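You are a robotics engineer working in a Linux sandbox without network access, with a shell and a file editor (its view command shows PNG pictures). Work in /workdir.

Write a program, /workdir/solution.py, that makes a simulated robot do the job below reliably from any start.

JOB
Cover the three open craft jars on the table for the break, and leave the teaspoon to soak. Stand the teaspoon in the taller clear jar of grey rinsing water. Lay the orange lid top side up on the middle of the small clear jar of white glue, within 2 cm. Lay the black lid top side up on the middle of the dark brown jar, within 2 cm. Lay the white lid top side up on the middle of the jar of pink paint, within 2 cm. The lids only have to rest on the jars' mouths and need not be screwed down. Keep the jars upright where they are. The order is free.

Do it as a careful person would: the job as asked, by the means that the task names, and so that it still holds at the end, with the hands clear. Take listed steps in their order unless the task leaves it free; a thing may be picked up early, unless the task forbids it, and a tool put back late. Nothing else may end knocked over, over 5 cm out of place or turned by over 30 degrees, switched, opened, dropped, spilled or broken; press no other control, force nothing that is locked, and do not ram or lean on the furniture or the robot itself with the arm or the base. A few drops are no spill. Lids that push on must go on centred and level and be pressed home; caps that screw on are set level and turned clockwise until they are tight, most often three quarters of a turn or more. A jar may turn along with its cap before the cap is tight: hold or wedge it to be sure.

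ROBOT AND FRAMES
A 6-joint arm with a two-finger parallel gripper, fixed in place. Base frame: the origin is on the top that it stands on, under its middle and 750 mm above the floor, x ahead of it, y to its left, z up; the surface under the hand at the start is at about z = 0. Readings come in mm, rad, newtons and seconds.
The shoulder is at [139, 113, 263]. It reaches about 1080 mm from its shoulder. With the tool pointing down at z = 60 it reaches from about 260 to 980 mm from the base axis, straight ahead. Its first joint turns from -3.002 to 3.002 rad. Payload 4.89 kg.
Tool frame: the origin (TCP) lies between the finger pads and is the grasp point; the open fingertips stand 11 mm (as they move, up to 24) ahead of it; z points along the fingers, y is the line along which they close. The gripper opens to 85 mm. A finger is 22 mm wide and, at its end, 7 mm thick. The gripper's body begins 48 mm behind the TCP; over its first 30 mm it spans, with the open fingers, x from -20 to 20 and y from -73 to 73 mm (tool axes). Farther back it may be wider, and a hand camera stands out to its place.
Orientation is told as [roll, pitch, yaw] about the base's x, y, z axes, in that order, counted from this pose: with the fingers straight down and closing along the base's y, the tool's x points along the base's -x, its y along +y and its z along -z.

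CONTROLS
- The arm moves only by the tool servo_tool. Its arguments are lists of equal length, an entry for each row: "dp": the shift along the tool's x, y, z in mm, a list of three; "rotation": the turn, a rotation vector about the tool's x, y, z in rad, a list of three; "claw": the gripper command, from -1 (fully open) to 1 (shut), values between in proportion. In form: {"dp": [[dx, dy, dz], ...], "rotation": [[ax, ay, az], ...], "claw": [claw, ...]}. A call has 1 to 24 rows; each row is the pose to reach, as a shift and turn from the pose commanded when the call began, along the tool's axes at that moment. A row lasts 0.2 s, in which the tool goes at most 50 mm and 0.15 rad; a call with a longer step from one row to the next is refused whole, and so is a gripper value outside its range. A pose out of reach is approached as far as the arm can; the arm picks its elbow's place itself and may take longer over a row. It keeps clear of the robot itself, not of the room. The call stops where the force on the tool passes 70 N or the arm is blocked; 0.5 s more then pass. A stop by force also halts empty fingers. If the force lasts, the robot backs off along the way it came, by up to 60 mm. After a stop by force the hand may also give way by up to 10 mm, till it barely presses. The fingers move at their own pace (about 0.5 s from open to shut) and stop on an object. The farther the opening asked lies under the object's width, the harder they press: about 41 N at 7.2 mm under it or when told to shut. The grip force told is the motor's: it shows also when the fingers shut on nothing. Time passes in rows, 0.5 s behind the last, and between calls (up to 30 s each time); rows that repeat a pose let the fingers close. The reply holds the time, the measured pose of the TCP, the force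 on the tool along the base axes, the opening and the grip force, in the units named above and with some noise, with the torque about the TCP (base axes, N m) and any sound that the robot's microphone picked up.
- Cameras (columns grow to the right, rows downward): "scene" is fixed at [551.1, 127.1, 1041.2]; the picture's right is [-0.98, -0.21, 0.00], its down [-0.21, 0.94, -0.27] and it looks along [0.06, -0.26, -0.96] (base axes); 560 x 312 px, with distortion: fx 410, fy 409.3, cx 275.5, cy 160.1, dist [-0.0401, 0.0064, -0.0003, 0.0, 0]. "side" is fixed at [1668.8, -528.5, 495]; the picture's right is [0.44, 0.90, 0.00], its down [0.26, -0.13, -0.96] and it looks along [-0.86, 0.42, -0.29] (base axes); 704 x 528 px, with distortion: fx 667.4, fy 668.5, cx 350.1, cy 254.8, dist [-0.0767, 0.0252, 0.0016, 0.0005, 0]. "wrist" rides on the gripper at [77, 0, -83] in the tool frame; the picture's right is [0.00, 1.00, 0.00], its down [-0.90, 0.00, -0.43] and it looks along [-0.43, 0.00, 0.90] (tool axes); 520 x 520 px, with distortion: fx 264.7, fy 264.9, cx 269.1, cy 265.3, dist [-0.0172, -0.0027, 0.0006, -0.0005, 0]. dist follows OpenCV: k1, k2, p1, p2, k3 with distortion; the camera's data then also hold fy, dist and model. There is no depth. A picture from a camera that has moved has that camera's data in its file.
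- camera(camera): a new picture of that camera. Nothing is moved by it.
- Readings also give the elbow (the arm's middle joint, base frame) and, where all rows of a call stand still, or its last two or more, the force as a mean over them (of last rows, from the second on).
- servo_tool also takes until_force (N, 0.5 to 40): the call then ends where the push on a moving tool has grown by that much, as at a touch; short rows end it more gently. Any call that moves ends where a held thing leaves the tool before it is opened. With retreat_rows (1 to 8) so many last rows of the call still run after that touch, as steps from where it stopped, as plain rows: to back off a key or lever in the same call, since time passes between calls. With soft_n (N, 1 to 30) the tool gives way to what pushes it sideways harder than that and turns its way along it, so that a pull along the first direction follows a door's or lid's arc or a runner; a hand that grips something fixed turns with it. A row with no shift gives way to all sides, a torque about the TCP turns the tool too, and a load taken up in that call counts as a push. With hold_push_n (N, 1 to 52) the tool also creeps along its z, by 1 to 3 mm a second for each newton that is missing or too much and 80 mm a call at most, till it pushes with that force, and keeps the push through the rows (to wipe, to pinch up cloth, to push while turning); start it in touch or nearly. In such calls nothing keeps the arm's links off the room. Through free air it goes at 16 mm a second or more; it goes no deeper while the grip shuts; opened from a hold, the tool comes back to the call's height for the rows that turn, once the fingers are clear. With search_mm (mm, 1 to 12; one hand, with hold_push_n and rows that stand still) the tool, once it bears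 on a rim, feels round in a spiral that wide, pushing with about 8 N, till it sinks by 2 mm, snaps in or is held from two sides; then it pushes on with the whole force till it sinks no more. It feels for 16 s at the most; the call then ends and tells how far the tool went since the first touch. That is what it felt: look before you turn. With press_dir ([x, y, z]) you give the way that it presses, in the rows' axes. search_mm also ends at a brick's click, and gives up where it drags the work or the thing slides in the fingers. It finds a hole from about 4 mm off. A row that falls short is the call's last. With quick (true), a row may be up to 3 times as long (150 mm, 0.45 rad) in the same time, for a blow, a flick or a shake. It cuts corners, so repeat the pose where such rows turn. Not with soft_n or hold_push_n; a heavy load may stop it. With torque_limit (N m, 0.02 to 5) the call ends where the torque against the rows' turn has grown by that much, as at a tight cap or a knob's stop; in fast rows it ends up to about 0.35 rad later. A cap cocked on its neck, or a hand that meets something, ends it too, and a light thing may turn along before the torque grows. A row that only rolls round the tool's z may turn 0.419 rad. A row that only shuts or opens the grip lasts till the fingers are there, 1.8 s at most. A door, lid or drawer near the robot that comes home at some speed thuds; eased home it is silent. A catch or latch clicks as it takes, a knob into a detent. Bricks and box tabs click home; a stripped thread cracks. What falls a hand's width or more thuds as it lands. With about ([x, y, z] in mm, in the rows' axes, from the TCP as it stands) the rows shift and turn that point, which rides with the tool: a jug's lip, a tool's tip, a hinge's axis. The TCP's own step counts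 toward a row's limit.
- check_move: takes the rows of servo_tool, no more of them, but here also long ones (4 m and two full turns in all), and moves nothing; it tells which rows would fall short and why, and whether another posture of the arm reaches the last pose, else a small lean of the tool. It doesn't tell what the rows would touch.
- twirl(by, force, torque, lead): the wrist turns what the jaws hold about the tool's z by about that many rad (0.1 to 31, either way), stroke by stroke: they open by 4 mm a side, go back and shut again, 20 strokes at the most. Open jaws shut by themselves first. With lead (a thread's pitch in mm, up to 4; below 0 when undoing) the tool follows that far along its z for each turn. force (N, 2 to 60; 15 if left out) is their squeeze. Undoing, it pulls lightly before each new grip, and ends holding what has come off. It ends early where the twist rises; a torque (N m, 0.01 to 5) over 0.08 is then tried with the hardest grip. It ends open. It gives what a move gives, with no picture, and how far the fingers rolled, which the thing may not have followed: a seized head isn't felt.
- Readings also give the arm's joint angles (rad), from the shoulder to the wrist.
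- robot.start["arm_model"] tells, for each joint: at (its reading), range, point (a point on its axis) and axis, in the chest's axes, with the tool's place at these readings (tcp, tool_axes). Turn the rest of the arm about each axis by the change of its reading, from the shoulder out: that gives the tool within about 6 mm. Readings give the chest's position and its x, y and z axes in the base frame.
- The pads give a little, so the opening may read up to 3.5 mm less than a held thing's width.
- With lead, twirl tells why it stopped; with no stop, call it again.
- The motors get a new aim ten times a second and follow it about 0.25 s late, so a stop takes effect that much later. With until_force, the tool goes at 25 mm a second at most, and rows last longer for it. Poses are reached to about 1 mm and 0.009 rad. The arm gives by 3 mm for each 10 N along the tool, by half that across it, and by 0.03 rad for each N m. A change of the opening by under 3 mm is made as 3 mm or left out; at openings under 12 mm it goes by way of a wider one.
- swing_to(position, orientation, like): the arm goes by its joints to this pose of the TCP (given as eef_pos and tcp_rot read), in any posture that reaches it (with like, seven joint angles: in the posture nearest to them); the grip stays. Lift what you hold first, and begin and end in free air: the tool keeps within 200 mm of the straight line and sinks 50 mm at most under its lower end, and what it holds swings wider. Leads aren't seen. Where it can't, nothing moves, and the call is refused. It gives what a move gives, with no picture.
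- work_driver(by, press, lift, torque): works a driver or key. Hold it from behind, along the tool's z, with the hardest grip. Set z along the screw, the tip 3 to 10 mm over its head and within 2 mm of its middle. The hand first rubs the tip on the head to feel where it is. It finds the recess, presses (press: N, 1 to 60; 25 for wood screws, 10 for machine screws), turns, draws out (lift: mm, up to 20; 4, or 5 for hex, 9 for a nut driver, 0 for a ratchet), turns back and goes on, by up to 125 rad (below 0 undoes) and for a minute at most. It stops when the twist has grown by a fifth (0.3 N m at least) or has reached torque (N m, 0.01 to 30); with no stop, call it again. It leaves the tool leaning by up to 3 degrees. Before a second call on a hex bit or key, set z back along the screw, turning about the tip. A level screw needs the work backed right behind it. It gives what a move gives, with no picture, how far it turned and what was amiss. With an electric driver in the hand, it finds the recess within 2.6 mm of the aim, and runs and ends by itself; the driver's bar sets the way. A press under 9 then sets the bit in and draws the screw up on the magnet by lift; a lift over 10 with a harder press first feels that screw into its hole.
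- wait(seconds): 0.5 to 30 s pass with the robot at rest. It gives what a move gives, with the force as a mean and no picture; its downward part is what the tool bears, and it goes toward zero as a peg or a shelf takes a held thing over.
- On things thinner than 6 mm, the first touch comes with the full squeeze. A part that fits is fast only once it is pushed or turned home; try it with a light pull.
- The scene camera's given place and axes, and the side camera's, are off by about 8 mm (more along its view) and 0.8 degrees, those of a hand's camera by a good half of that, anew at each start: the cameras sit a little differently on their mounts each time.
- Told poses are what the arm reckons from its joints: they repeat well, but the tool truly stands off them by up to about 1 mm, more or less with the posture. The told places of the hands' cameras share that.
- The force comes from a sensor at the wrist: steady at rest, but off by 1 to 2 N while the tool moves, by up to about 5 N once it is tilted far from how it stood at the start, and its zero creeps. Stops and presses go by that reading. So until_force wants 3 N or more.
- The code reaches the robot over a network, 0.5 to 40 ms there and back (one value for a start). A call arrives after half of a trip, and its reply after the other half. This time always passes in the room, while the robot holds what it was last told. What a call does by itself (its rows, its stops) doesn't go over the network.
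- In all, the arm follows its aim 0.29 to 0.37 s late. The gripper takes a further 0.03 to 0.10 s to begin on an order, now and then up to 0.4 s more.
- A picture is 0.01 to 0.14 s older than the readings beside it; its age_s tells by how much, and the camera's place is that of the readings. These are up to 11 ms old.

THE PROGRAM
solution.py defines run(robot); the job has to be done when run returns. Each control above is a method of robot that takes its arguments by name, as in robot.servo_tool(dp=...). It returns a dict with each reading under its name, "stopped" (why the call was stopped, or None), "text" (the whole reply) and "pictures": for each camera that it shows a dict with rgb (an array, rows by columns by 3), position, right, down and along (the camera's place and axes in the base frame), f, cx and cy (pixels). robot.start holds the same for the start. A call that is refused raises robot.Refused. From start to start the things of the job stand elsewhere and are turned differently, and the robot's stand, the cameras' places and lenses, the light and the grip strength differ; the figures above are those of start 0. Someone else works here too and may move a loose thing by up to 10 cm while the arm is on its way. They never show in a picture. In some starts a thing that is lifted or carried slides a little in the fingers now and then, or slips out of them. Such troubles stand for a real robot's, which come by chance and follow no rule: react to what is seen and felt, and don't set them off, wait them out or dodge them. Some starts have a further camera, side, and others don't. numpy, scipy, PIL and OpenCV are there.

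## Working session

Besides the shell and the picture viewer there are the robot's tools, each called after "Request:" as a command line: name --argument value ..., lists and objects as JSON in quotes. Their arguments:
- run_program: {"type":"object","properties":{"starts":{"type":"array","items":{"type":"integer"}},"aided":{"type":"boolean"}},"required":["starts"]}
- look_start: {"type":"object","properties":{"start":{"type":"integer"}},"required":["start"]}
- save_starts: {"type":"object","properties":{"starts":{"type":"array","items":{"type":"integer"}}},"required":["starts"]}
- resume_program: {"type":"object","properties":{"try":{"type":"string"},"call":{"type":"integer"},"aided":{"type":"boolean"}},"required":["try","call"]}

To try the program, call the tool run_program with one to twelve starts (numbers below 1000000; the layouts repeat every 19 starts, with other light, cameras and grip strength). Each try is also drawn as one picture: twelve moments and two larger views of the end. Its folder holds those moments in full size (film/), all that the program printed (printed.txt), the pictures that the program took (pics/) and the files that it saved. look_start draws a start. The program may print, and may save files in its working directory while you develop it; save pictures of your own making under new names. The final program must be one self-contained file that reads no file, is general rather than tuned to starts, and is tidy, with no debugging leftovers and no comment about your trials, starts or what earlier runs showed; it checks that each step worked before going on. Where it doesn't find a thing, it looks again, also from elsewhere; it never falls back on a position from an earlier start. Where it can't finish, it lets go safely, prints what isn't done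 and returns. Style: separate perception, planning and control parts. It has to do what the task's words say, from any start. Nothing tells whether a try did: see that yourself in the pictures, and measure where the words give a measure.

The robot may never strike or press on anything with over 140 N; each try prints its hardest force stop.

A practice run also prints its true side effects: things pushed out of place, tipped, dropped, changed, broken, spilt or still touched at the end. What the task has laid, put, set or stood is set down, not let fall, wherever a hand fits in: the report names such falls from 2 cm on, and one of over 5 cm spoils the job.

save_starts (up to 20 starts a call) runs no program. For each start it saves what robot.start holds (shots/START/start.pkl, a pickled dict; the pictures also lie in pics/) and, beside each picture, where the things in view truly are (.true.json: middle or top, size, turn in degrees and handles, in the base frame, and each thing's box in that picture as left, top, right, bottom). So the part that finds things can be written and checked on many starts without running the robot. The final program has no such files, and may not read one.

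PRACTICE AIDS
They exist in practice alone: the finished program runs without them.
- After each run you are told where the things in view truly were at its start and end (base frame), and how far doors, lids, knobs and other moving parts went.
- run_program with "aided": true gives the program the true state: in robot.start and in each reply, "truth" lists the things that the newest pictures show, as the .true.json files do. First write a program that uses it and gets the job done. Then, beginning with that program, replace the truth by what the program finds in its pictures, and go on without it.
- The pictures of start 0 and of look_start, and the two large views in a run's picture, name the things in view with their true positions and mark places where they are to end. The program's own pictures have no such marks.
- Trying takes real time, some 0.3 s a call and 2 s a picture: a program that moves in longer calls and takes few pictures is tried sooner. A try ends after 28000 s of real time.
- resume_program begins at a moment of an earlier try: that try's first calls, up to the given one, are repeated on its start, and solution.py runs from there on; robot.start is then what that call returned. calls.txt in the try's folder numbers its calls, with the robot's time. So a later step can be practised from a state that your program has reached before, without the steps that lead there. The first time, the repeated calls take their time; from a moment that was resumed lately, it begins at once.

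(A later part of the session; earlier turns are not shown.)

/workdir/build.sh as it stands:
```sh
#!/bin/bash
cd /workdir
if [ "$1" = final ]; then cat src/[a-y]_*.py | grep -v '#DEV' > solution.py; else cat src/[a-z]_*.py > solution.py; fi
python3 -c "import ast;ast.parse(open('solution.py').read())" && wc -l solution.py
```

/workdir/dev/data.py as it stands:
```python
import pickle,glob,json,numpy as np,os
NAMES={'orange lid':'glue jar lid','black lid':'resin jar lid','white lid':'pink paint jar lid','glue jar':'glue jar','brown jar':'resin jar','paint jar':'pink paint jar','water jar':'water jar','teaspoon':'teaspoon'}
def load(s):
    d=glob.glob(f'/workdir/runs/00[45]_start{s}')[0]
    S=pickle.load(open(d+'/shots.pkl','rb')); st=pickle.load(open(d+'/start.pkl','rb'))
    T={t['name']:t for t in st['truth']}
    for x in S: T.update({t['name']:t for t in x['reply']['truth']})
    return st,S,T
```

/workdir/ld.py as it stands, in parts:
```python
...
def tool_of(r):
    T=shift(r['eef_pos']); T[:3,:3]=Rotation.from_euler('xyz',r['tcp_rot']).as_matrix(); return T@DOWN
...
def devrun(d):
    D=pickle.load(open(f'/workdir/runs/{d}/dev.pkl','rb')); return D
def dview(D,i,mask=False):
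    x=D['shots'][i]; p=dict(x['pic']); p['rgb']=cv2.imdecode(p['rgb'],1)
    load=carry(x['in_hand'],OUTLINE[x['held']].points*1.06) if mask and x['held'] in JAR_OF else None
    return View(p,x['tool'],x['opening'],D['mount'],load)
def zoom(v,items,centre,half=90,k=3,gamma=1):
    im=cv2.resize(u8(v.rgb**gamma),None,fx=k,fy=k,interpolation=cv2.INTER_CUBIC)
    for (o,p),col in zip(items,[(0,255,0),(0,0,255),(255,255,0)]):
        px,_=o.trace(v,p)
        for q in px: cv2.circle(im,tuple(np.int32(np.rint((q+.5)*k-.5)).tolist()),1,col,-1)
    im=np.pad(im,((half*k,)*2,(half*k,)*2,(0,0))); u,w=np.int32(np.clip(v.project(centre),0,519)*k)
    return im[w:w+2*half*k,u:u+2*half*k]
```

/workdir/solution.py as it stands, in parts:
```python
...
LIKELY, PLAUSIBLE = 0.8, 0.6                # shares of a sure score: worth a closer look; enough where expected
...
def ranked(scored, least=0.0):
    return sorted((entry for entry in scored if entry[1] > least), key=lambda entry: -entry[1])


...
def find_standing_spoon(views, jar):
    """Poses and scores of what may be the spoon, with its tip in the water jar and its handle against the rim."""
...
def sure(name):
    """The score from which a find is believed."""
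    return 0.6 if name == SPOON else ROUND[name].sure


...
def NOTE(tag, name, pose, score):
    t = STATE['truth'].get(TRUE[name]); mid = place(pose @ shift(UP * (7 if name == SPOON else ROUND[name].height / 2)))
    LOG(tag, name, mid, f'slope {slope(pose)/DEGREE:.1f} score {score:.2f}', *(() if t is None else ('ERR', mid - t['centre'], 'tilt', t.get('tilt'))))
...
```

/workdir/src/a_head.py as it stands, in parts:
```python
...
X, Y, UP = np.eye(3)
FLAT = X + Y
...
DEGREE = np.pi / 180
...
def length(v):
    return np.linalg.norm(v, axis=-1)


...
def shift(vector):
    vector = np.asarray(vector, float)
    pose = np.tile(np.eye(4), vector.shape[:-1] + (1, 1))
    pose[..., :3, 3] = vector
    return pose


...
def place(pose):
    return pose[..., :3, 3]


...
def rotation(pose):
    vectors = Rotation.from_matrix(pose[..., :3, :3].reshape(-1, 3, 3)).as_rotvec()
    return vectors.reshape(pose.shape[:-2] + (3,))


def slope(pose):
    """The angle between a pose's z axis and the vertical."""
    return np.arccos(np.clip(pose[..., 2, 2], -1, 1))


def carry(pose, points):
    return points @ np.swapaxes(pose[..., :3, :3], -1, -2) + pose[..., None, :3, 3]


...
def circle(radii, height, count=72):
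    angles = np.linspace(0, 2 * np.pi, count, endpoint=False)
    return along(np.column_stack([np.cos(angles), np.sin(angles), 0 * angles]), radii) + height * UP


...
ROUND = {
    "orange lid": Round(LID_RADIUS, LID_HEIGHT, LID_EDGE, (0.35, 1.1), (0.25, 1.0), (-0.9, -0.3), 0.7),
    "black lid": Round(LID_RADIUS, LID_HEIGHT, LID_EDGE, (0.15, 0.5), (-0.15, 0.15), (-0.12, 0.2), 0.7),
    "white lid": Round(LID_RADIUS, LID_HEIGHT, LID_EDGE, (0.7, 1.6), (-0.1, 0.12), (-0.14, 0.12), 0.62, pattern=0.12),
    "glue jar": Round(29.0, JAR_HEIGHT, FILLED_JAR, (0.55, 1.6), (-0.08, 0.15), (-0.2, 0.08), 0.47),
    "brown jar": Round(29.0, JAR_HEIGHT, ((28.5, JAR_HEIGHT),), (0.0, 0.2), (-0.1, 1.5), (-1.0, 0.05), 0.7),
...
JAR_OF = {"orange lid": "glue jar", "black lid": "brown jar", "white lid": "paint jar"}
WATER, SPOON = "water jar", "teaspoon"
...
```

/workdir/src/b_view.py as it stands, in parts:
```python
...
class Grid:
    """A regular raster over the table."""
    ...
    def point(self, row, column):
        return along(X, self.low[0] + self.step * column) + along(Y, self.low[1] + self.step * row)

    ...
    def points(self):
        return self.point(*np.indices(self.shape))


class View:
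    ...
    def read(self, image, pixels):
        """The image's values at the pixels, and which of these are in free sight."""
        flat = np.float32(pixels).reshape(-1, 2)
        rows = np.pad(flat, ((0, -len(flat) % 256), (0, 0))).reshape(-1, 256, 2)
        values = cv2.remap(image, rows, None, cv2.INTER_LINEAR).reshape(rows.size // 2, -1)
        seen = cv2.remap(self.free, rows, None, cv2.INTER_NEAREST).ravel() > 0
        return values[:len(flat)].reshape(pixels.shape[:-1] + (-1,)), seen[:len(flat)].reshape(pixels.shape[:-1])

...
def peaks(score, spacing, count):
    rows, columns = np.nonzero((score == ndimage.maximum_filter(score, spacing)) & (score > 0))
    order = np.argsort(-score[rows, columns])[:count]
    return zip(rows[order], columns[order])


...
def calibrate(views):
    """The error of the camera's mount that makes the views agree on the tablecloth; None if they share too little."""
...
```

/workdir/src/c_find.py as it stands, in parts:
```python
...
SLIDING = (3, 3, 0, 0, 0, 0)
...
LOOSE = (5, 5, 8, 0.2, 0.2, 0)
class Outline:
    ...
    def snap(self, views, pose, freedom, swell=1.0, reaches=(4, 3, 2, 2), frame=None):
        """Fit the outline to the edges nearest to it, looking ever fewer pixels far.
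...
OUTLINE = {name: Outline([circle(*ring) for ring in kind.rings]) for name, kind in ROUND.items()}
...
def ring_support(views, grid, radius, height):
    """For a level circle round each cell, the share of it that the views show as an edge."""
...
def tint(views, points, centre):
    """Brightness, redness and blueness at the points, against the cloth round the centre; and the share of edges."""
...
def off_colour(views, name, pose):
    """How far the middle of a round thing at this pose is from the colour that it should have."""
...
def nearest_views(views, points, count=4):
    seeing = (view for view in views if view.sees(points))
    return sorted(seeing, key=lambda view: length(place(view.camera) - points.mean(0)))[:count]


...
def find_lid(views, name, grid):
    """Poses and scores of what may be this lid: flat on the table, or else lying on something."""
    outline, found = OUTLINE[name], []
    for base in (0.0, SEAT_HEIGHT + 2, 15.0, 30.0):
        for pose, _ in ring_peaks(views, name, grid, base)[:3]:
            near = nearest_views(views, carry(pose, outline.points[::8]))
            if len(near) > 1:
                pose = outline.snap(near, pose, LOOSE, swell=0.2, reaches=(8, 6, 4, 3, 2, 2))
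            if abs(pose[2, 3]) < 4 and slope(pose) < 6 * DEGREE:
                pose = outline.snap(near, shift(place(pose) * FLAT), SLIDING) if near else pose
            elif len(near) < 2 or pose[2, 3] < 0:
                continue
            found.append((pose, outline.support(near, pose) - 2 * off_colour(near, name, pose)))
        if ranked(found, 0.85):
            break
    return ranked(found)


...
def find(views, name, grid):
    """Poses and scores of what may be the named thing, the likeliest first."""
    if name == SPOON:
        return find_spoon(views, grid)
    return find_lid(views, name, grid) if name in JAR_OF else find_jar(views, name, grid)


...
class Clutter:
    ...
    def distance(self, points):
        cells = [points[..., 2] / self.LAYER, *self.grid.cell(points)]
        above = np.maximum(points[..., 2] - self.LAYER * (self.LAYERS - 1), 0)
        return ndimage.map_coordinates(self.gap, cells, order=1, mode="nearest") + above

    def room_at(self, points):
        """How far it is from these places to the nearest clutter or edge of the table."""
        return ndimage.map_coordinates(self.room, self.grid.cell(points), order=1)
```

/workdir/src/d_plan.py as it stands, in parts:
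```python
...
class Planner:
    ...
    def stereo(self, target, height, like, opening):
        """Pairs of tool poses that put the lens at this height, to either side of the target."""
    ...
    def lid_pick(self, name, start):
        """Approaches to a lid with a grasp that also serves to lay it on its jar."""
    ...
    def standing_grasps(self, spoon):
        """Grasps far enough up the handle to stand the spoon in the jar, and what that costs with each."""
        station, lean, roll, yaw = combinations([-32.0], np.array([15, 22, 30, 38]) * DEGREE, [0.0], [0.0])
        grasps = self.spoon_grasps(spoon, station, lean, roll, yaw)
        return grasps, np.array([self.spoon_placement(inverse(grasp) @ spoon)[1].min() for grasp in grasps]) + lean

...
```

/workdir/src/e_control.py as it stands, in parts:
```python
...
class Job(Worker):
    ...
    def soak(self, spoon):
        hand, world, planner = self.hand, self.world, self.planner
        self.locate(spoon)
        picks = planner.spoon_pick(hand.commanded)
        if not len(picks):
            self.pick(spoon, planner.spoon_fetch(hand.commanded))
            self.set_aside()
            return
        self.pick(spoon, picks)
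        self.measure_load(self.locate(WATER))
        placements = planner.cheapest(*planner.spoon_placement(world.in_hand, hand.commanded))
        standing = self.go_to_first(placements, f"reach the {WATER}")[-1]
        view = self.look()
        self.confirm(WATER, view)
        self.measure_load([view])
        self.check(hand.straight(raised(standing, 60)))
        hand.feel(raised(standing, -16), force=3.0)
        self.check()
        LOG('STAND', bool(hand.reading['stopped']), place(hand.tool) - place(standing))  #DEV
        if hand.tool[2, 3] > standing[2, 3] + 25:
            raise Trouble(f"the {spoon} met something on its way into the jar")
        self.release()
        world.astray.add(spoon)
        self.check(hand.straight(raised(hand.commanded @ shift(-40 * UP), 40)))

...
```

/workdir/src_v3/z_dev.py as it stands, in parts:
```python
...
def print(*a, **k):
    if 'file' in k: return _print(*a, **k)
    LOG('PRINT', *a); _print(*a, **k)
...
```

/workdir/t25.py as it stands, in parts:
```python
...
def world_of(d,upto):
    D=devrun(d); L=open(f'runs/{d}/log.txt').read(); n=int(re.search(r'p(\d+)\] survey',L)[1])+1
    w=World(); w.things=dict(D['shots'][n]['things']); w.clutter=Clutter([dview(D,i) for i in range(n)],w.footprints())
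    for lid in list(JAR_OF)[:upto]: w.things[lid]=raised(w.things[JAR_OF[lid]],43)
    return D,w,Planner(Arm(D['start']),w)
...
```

```bash
cd /workdir && cat > t28.py <<'EOF'
exec(open('ld.py').read())
D=devrun('017_start63'); V=[dview(D,i) for i in range(11)]
m=calibrate(V); print(place(m),rotation(m)/DEGREE)
grid=Grid([place(v.camera) for v in V],250,1.5)
for base in (0.0,):
    name='black lid'
    support = np.mean([ring_support(V, grid, radius, base + height) for radius, height in ROUND[name].rings], 0)
    for cell in peaks(support,9,14):
        p=shift(grid.point(*cell)); print(place(p),support[cell].round(2),off_colour(V,name,p))
    p=shift([460,70,0.]); kind=ROUND[name]; radius,height=kind.rings[0]
    middle = circle(radius * np.linspace(0.35, 0.85, 6), height, 32).reshape(-1, 3)
    for i,v in enumerate(V): print(i,tint([v],carry(p,middle),place(p)))
print([(place(p),s) for p,s in find(V,'black lid',grid)])
near=nearest_views(V,carry(p,OUTLINE[name].points[::8]))
ims=[zoom(v,[(OUTLINE[name],p)],place(p),half=70,k=2) for v in near]
cv2.imwrite('view/s.png',np.hstack(ims))
EOF
python3 t28.py
```

```text
[3.34 2.18 6.12] [-0.3  -0.54 -0.12]
[620.01  69.97   0.  ] 0.9 0.9409993100166321
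[750.51  80.47   0.  ] 0.9 0.6323971748352051
[459.51  69.97   0.  ] 0.85 0.0
[ 275.01 -339.53    0.  ] 0.59 0.36868365705013273
[ 282.51 -329.03    0.  ] 0.57 0.22301534414291382
[546.51 -96.53   0.  ] 0.55 0.5787669777870178
[458.01 -20.03   0.  ] 0.54 0.5566023588180542
[ 641.01 -365.03    0.  ] 0.46 0.47628555178642273
[ 555.51 -357.53    0.  ] 0.41 0.42190426170825956
[756.51 -92.03   0.  ] 0.4 0.06912450075149537
[137.01 -87.53   0.  ] 0.4 0.04939361393451691
[ 936.51 -243.53    0.  ] 0.4 0.0
[ 891.51 -174.53    0.  ] 0.4 0.8854201245307922
[ 138.51 -102.53    0.  ] 0.39 0.021225054860115056
0 [0.41 0.01 0.01 0.61]
1 [ 0.37  0.01 -0.    0.56]
2 [ 0.37 -0.01  0.05  0.6 ]
3 None
4 None
5 None
6 [ 0.37  0.02 -0.03  0.42]
7 None
8 [0.35 0.01 0.01 0.44]
9 [0.32 0.01 0.02 0.4 ]
10 [ 0.34  0.03 -0.01  0.42]
[(array([ 936.52, -247.96,    0.65]), np.float64(0.4008834018859921)), (array([ 933.77, -238.4 ,    7.56]), np.float64(0.3415388846247119)), (array([ 137.83, -106.59,    0.  ]), np.float64(0.24341053602123747)), (array([ 632.27, -264.17,   45.17]), np.float64(0.12886630489424233)), (array([ 634.6 , -267.16,   39.72]), np.float64(0.10876461640277457)), (array([ 628.27, -253.08,   47.64]), np.float64(0.05316157323672788))]
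```

View /workdir/view/s.png

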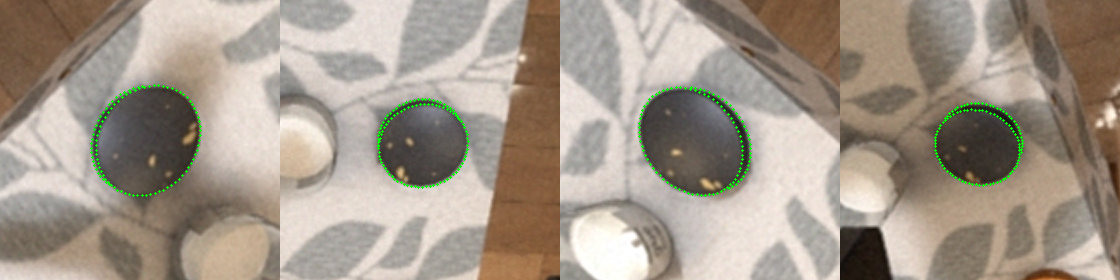

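```bash
cd /workdir && cat >> t28.py <<'EOF'
p=shift([459.5,70,0.]); o=OUTLINE[name]
for reaches in ((8,),(8,6),(8,6,4),(8,6,4,3,2,2),(4,3,2,2)):
    q=o.snap(near,p,LOOSE,swell=0.2,reaches=reaches); print(reaches,place(q),slope(q)/DEGREE,o.support(near,q))
q=o.snap(near,p,SLIDING); print(place(q),o.support(near,q))
EOF
python3 t28.py | tail -6
```

```text
(8,) [460.1   68.97  -2.3 ] 5.20504969400505 0.905965262183097
(8, 6) [460.2   68.93  -2.04] 6.93220843845065 0.9128872278421896
(8, 6, 4) [460.2   68.97  -1.68] 7.519264501034925 0.915499841484335
(8, 6, 4, 3, 2, 2) [460.13  69.25  -0.76] 6.715726185234379 0.9153111479089071
(4, 3, 2, 2) [459.97  69.54  -0.49] 1.514030127151913 0.9148546567769712
[459.94  69.61   0.  ] 0.914692500238369
```

```bash
cd /workdir && python3 - <<'EOF'
p='src/c_find.py'; s=open(p).read()
a="""            if abs(pose[2, 3]) < 4 and slope(pose) < 6 * DEGREE:
                pose = outline.snap(near, shift(place(pose) * FLAT), SLIDING) if near else pose
            elif len(near) < 2 or pose[2, 3] < 0:
                continue
"""
b="""            if abs(pose[2, 3]) < 4:     # so low, it can only lie flat
                pose = outline.snap(near, shift(place(pose) * FLAT), SLIDING) if near else pose
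            elif len(near) < 2 or pose[2, 3] < 0:
                continue
"""
assert a in s
open(p,'w').write(s.replace(a,b))
EOF
python3 t28.py | tail -7 | head -1 | cut -c1-300
grep -h "close .* lid" runs/01[457]*/log.txt | python3 -c "
import sys,re,numpy as np
S=[];Z=[]
for l in sys.stdin:
    m=re.search(r'lid \[(.*?)\] slope (\S+)',l); z=float(m[1].split()[2])
    if z>30: S.append(float(m[2])); Z.append(z)
print(len(S),np.percentile(S,[50,90,99,100]),np.percentile(Z,[0,1,50,99,100]))"; cat t20.py
```

```text
[(array([459.95,  69.61,   0.  ]), np.float64(0.9146850615523471)), (array([ 935.4 , -247.41,    0.  ]), np.float64(0.36412176436705584)), (array([ 137.83, -106.59,    0.  ]), np.float64(0.24341053602123747))]
215 [0.5   1.    1.986 3.1  ] [49.    49.4   50.3   51.286 51.5  ]
exec(open('ld.py').read())
from multiprocessing import Pool
import re
cv2.setNumThreads(1)
TR={'orange lid':'glue jar lid','black lid':'resin jar lid','white lid':'pink paint jar lid','glue jar':'glue jar','brown jar':'resin jar','paint jar':'pink paint jar','water jar':'water jar','teaspoon':'teaspoon'}
names=sys.argv[1].split(',')
def job(d):
    D=devrun(d); L=open(f'runs/{d}/log.txt').read(); out=[]
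    for i,what,rest in re.findall(r'p(\d+)\] (found|far) (.*?) \[',L)[:22]:
        i=int(i); vs=[dview(D,i-1,True),dview(D,i,True)]; x=D['shots'][i]
        c=np.mean([place(v.camera)+heading(v.camera,UP)*0 for v in vs],0); g=Grid(c,200,1.5)
        for name in names:
            if x['held']==name: continue
            t=np.array(x['truth'][TR[name]]['centre'],float); f=find(vs,name,g)
            e=lambda p: length((place(p)-t)*FLAT)
            if rest==name and length((t-c)*FLAT)<130: out.append(('T',name,max([s for p,s in f if e(p)<8],default=0),d[1:3]+'_'+d[9:]+f'p{i}'))
            for p,s in [(p,s) for p,s in f if e(p)>25][:1]:
                near=min(x['truth'],key=lambda k: length((np.array(x['truth'][k].get('centre',[9e3]*3))-place(p))*FLAT))
                out.append(('F',name,s,d[1:3]+'_'+d[9:]+f'p{i}:'+near))
    return out
with Pool(2) as P: R=sum(P.map(job,[d[5:] for p in sys.argv[2:] for d in sorted(glob.glob(f'runs/{p}*'))]),[])
for name in names:
    print(name,'T',' '.join('%.2f:%s'%r[2:] for r in sorted([r for r in R if r[:2]==('T',name)],key=lambda r:r[2])[:5]))
    F=sorted([r for r in R if r[:2]==('F',name)],key=lambda r:-r[2]); seen=set(); o=[]
    for r in F:
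        k=r[3].split(':')[1]
        if k not in seen: seen.add(k); o.append('%.2f:%s'%r[2:])
    print(name,'F',' | '.join(o[:5]))
```

```bash
cd /workdir && python3 - <<'EOF'
import re,glob
for d in sorted(glob.glob('runs/01[3457]*')):
    L=open(d+'/log.txt').read().splitlines(); cur=[]; 
    for l in L:
        m=re.search(r'SEAT (\w+) lid (\w+) \[(.*?)\]',l)
        if m: cur.append('%.1f'%float(m[3].split()[2])); name=m[1]
        elif 'wrench' in l: cur.append('(%.1fN)'%float(re.search(r'\[(.*?)\]',l.split('wrench')[1])[1].split()[2]))
        elif cur:
            if len(cur)>1: print(d[5:],name,' '.join(cur))
            cur=[]
EOF
```

```text
013_start5 white 7.6 (1.3N) 1.5
014_start39 orange 7.6 (3.5N) 7.2 (3.2N) 7.1 (3.4N) 7.1 (3.2N) 7.2 (3.6N) 7.4 (3.0N)
014_start41 orange 6.1 (3.0N) 5.9 (0.2N) 1.0
014_start42 orange 7.0 (0.0N) 1.2
014_start43 white 8.5 (3.0N) 1.4
014_start45 orange 7.5 (2.4N) 0.5
014_start47 orange 7.2 (0.1N) 0.7
014_start47 white 7.9 (0.2N) 1.2
014_start49 white 6.2 (0.1N) 0.1
015_start50 orange 8.1 (-0.3N) 1.2
015_start50 white 7.6 (1.6N) 0.7
015_start51 orange 6.9 (2.0N) 0.5
015_start51 white 7.1 (0.2N) 1.0
015_start53 orange 7.9 (0.1N) 2.0
015_start54 orange 7.3 (3.3N) 7.1 (-0.3N) 0.7
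015_start55 orange 7.5 (1.4N) 7.3 (3.0N) 6.8 (2.8N) 1.0
015_start57 orange 7.3 (3.8N) 7.1 (0.3N) 1.3
015_start58 orange 7.0 (-0.2N) 6.6 (-0.5N) 0.5
015_start60 white 7.3 (-0.3N) 0.8
017_start62 orange 7.2 (0.1N) -0.0
017_start62 white 3.6 (3.2N) 3.1 (2.6N) 3.7 (3.2N) 5.1 (0.2N) 3.9 (2.9N) 5.0 (0.4N)
017_start64 orange 7.9 (2.9N) 1.0
017_start64 white 7.7 (2.7N) 7.2 (-0.7N) 0.9
017_start67 orange 7.5 (3.7N) 8.0 (2.6N) 0.7
017_start69 white 7.7 (2.9N) 1.6
017_start70 orange 7.7 (2.4N) 0.6
017_start71 white 7.3 (2.3N) 7.2 (-0.9N) 0.4
017_start72 orange 8.4 (-0.3N) 2.7 (3.0N) 2.2
017_start72 white 8.7 (2.9N) 8.1 (2.1N) 9.0 (0.1N) 1.6
```

```bash
cd /workdir && sed -i 's/hand.feel(raised(standing, -16), force=3.0)/hand.feel(raised(standing, -10), force=3.0)/' src/e_control.py && cat > t29.py <<'EOF'
exec(open('t25.py').read().split('def job')[0])
def job(d):
    out=[]
    for upto,lid in enumerate([*JAR_OF,SPOON]):
        D,w,P=world_of(d,upto); rng=np.random.default_rng(upto); home=tool_of(D['start']); jar=JAR_OF.get(lid,WATER); s0=w.things[jar]; k=0
        if lid not in w.things: continue
        while k<12:
            a=rng.uniform(0,6.3); s=shift(rng.uniform(40,200)*np.array([np.cos(a),np.sin(a),0]))@shift(place(s0)*FLAT)
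            c=place(s)+circle(ROUND[jar].radius,10.,12)
            if w.distance(c,(jar,)).min()<15 or w.clutter.room_at(c).min()<8 or length(place(s)-P.arm.origin*FLAT)>950: continue
            k+=1; w.things[jar]=s; w.held=None; top=ROUND[jar].height
            look=len(P.stereo(place(s)+top*UP,215+top-50,home,85))
            if lid==SPOON: r='ok' if np.isfinite(P.standing_grasps(w.things[SPOON])[1].min()) else 'NONE'
            else: r='ok' if len(P.lid_pick(lid,home)) else 'NONE'
            out.append(r if look else 'NOLOOK')
            if out[-1][0]=='N': print(d,jar,out[-1],place(s).round(),'r',round(length(place(s)-P.arm.origin*FLAT)),'gap',w.distance(c,(jar,)).min().round(),flush=True)
    return d[9:]+' '+str({r:out.count(r) for r in set(out)})
if __name__=='__main__':
  with Pool(2) as P: print('; '.join(P.map(job,['014_start%d'%i for i in (38,39,40,41,43,44,45,46,47,48,49)]+['015_start%d'%i for i in (50,51,52,53,54,55,56,61)])))
EOF
time python3 t29.py
```

```text
38 {'ok': 48}; 39 {'ok': 48}; 40 {'ok': 48}; 41 {'ok': 48}; 43 {'ok': 48}; 44 {'ok': 48}; 45 {'ok': 48}; 46 {'ok': 36}; 47 {'ok': 48}; 48 {'ok': 48}; 49 {'ok': 48}; 50 {'ok': 48}; 51 {'ok': 48}; 52 {'ok': 48}; 53 {'ok': 48}; 54 {'ok': 48}; 55 {'ok': 48}; 56 {'ok': 48}; 61 {'ok': 48}
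real	1m0.033s
user	1m53.042s
sys	0m0.856s
```

```bash
cd /workdir && ./build.sh final && rm -rf src_v4 && cp -r src src_v4 && grep -n "LOG\|NOTE\|SPY\|DEV\|open(\|pickle\|traceback\|truth" solution.py; awk 'length>120' solution.py | wc -l; sed -n '/^class Job/,$p' solution.py; md5sum solution.py
```

```text
1634 solution.py
0
class Job(Worker):
    """The steps of the job, each with a look at whether it is done."""
    ATTEMPTS = 10
    GOALS = {**{lid: f"on the {jar}" for lid, jar in JAR_OF.items()}, SPOON: f"in the {WATER}"}

    def __init__(self, robot):
        super().__init__(robot)
        self.done = dict.fromkeys(self.GOALS, False)

    # The lids

    def is_covering(self, lid):
        """Look whether a lid lies level on the middle of its jar."""
        if JAR_OF[lid] not in self.world.things:
            self.locate(JAR_OF[lid])
        self.locate(lid)
        pose, offset = self.world.things[lid], self.world.apart(lid, JAR_OF[lid])
        return offset < 10 and abs(pose[2, 3] - SEAT_HEIGHT) < 4 and slope(pose) < 6 * DEGREE

    def seat(self, lid):
        """Lower the held lid onto its jar.  Returns whether it sank over the rim."""
        hand, world, jar = self.hand, self.world, JAR_OF[lid]
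        planned = self.planner.lid_placement(hand.commanded)
        self.measure_load(self.locate(jar, like=planned[0, 0] if len(planned) else None))
        seated = self.go_to_first(self.planner.lid_placement(hand.commanded), f"reach the {jar}")[-1]
        self.check(hand.straight(raised(seated, 14)))
        self.measure_load([self.look()])
        seated = shift(place(world.things[jar]) + SEAT_HEIGHT * UP - place(seated @ world.in_hand)) @ seated
        free = hand.wrench(raised(seated, 11))
        for _ in range(6):
            touched = hand.feel(raised(seated, -4), pace=2.5)
            self.check()
            if not touched:
                break
            if hand.tool[2, 3] < seated[2, 3] + 2.5:
                return True
            force, torque = hand.wrench(raised(hand.commanded, -1)) - free
            if force[2] > 1:    # it rides on the rim: move over towards the side that bears
                seated = shift(1.2 * unit(np.cross(UP, torque))) @ seated
                hand.straight(raised(hand.commanded, 3))
                hand.straight(moved_to(seated, place(seated) * FLAT + hand.commanded[2, 3] * UP))
        self.rise()
        return False

    def cover(self, lid):
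        self.pick(lid, self.planner.lid_pick(lid, self.hand.commanded))
        if not any(self.seat(lid) for _ in range(3)):
            raise Trouble(f"the {lid} does not settle on its jar")
        self.release()
        self.rise()

    # The spoon

    def is_soaking(self, spoon):
        """Look whether the spoon stands in the water jar, from up to three sides, if it can have got there."""
        world = self.world
        if WATER not in world.things:
            self.locate(WATER)
        if world.apart(spoon, WATER) > (100 if spoon in world.astray else ROUND[WATER].radius):
            return False
        jar, tool = world.things[WATER], self.hand.commanded
        for angle in (0.0, 1.0, -1.0):
            views = self.look_at(place(jar) + 60 * UP, 290.0, moved_to(about(UP, angle) @ tool, place(tool)))
            found = find_standing_spoon(views, jar)
            for pose, _ in ranked(found, LIKELY * sure(spoon))[:1]:
                world.things[spoon] = pose
                return True
        return False

    def soak(self, spoon):
        hand, world, planner = self.hand, self.world, self.planner
        self.locate(spoon)
        picks = planner.spoon_pick(hand.commanded)
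        if not len(picks):
            self.pick(spoon, planner.spoon_fetch(hand.commanded))
            self.set_aside()
            return
        self.pick(spoon, picks)
        self.measure_load(self.locate(WATER))
        placements = planner.cheapest(*planner.spoon_placement(world.in_hand, hand.commanded))
        standing = self.go_to_first(placements, f"reach the {WATER}")[-1]
        view = self.look()
        self.confirm(WATER, view)
        self.measure_load([view])
        self.check(hand.straight(raised(standing, 60)))
        hand.feel(raised(standing, -10), force=3.0)
        self.check()
        if hand.tool[2, 3] > standing[2, 3] + 25:
            raise Trouble(f"the {spoon} met something on its way into the jar")
        self.release()
        world.astray.add(spoon)
        self.check(hand.straight(raised(hand.commanded @ shift(-40 * UP), 40)))

    # The whole of it

    def finish(self, name):
        """Keep at one thing until it is seen where it belongs.  Returns whether it is."""
        is_done, attempt = (self.is_soaking, self.soak) if name == SPOON else (self.is_covering, self.cover)
        for _ in range(self.ATTEMPTS):
            try:
                if is_done(name):
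                    return True
                attempt(name)
            except Trouble as trouble:
                print(trouble)
                self.recover()
                if isinstance(trouble, Missing):
                    break
                if isinstance(trouble, NoWay):
                    self.world.clutter.carve([], self.world.footprints())
                    self.go_home()
        return False

    def do(self):
        """Cover the jars first, so that nothing can fall into them; then go over everything once more."""
        self.take_stock()
        for name in [*self.GOALS] * 2:
            self.done[name] = self.finish(name)


def run(robot):
    job = Job(robot)
    try:
        job.do()
    except Exception as fault:      # whatever has gone wrong, the hand still has to let go safely
        print(f"Stopped early: {fault}")
    job.recover()
    job.go_home()
    for name, goal in job.GOALS.items():
        if not job.done[name]:
            print(f"Not done: the {name} is not {goal}.")
69e4b16ed6ddecc37b75354f64801a98  solution.py
```

```bash
cd /workdir && python3 - <<'EOF'
p='src/e_control.py'; s=open(p).read()
a=s[s.index("            found = find_standing_spoon(views, jar)\n"):s.index("        return False\n\n    def soak")]
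b="""            found = ranked(find_standing_spoon(views, jar), LIKELY * sure(spoon))
            if found:
                NOTE('standing', spoon, *found[0])  #DEV
                world.things[spoon] = found[0][0]
                return True
"""
open(p,'w').write(s.replace(a,b))
EOF
./build.sh final && md5sum solution.py && cp solution.py final_candidate.py
```

```text
1634 solution.py
cc8f331bdd3e5c3d9bde41389d72cb31  solution.py
```

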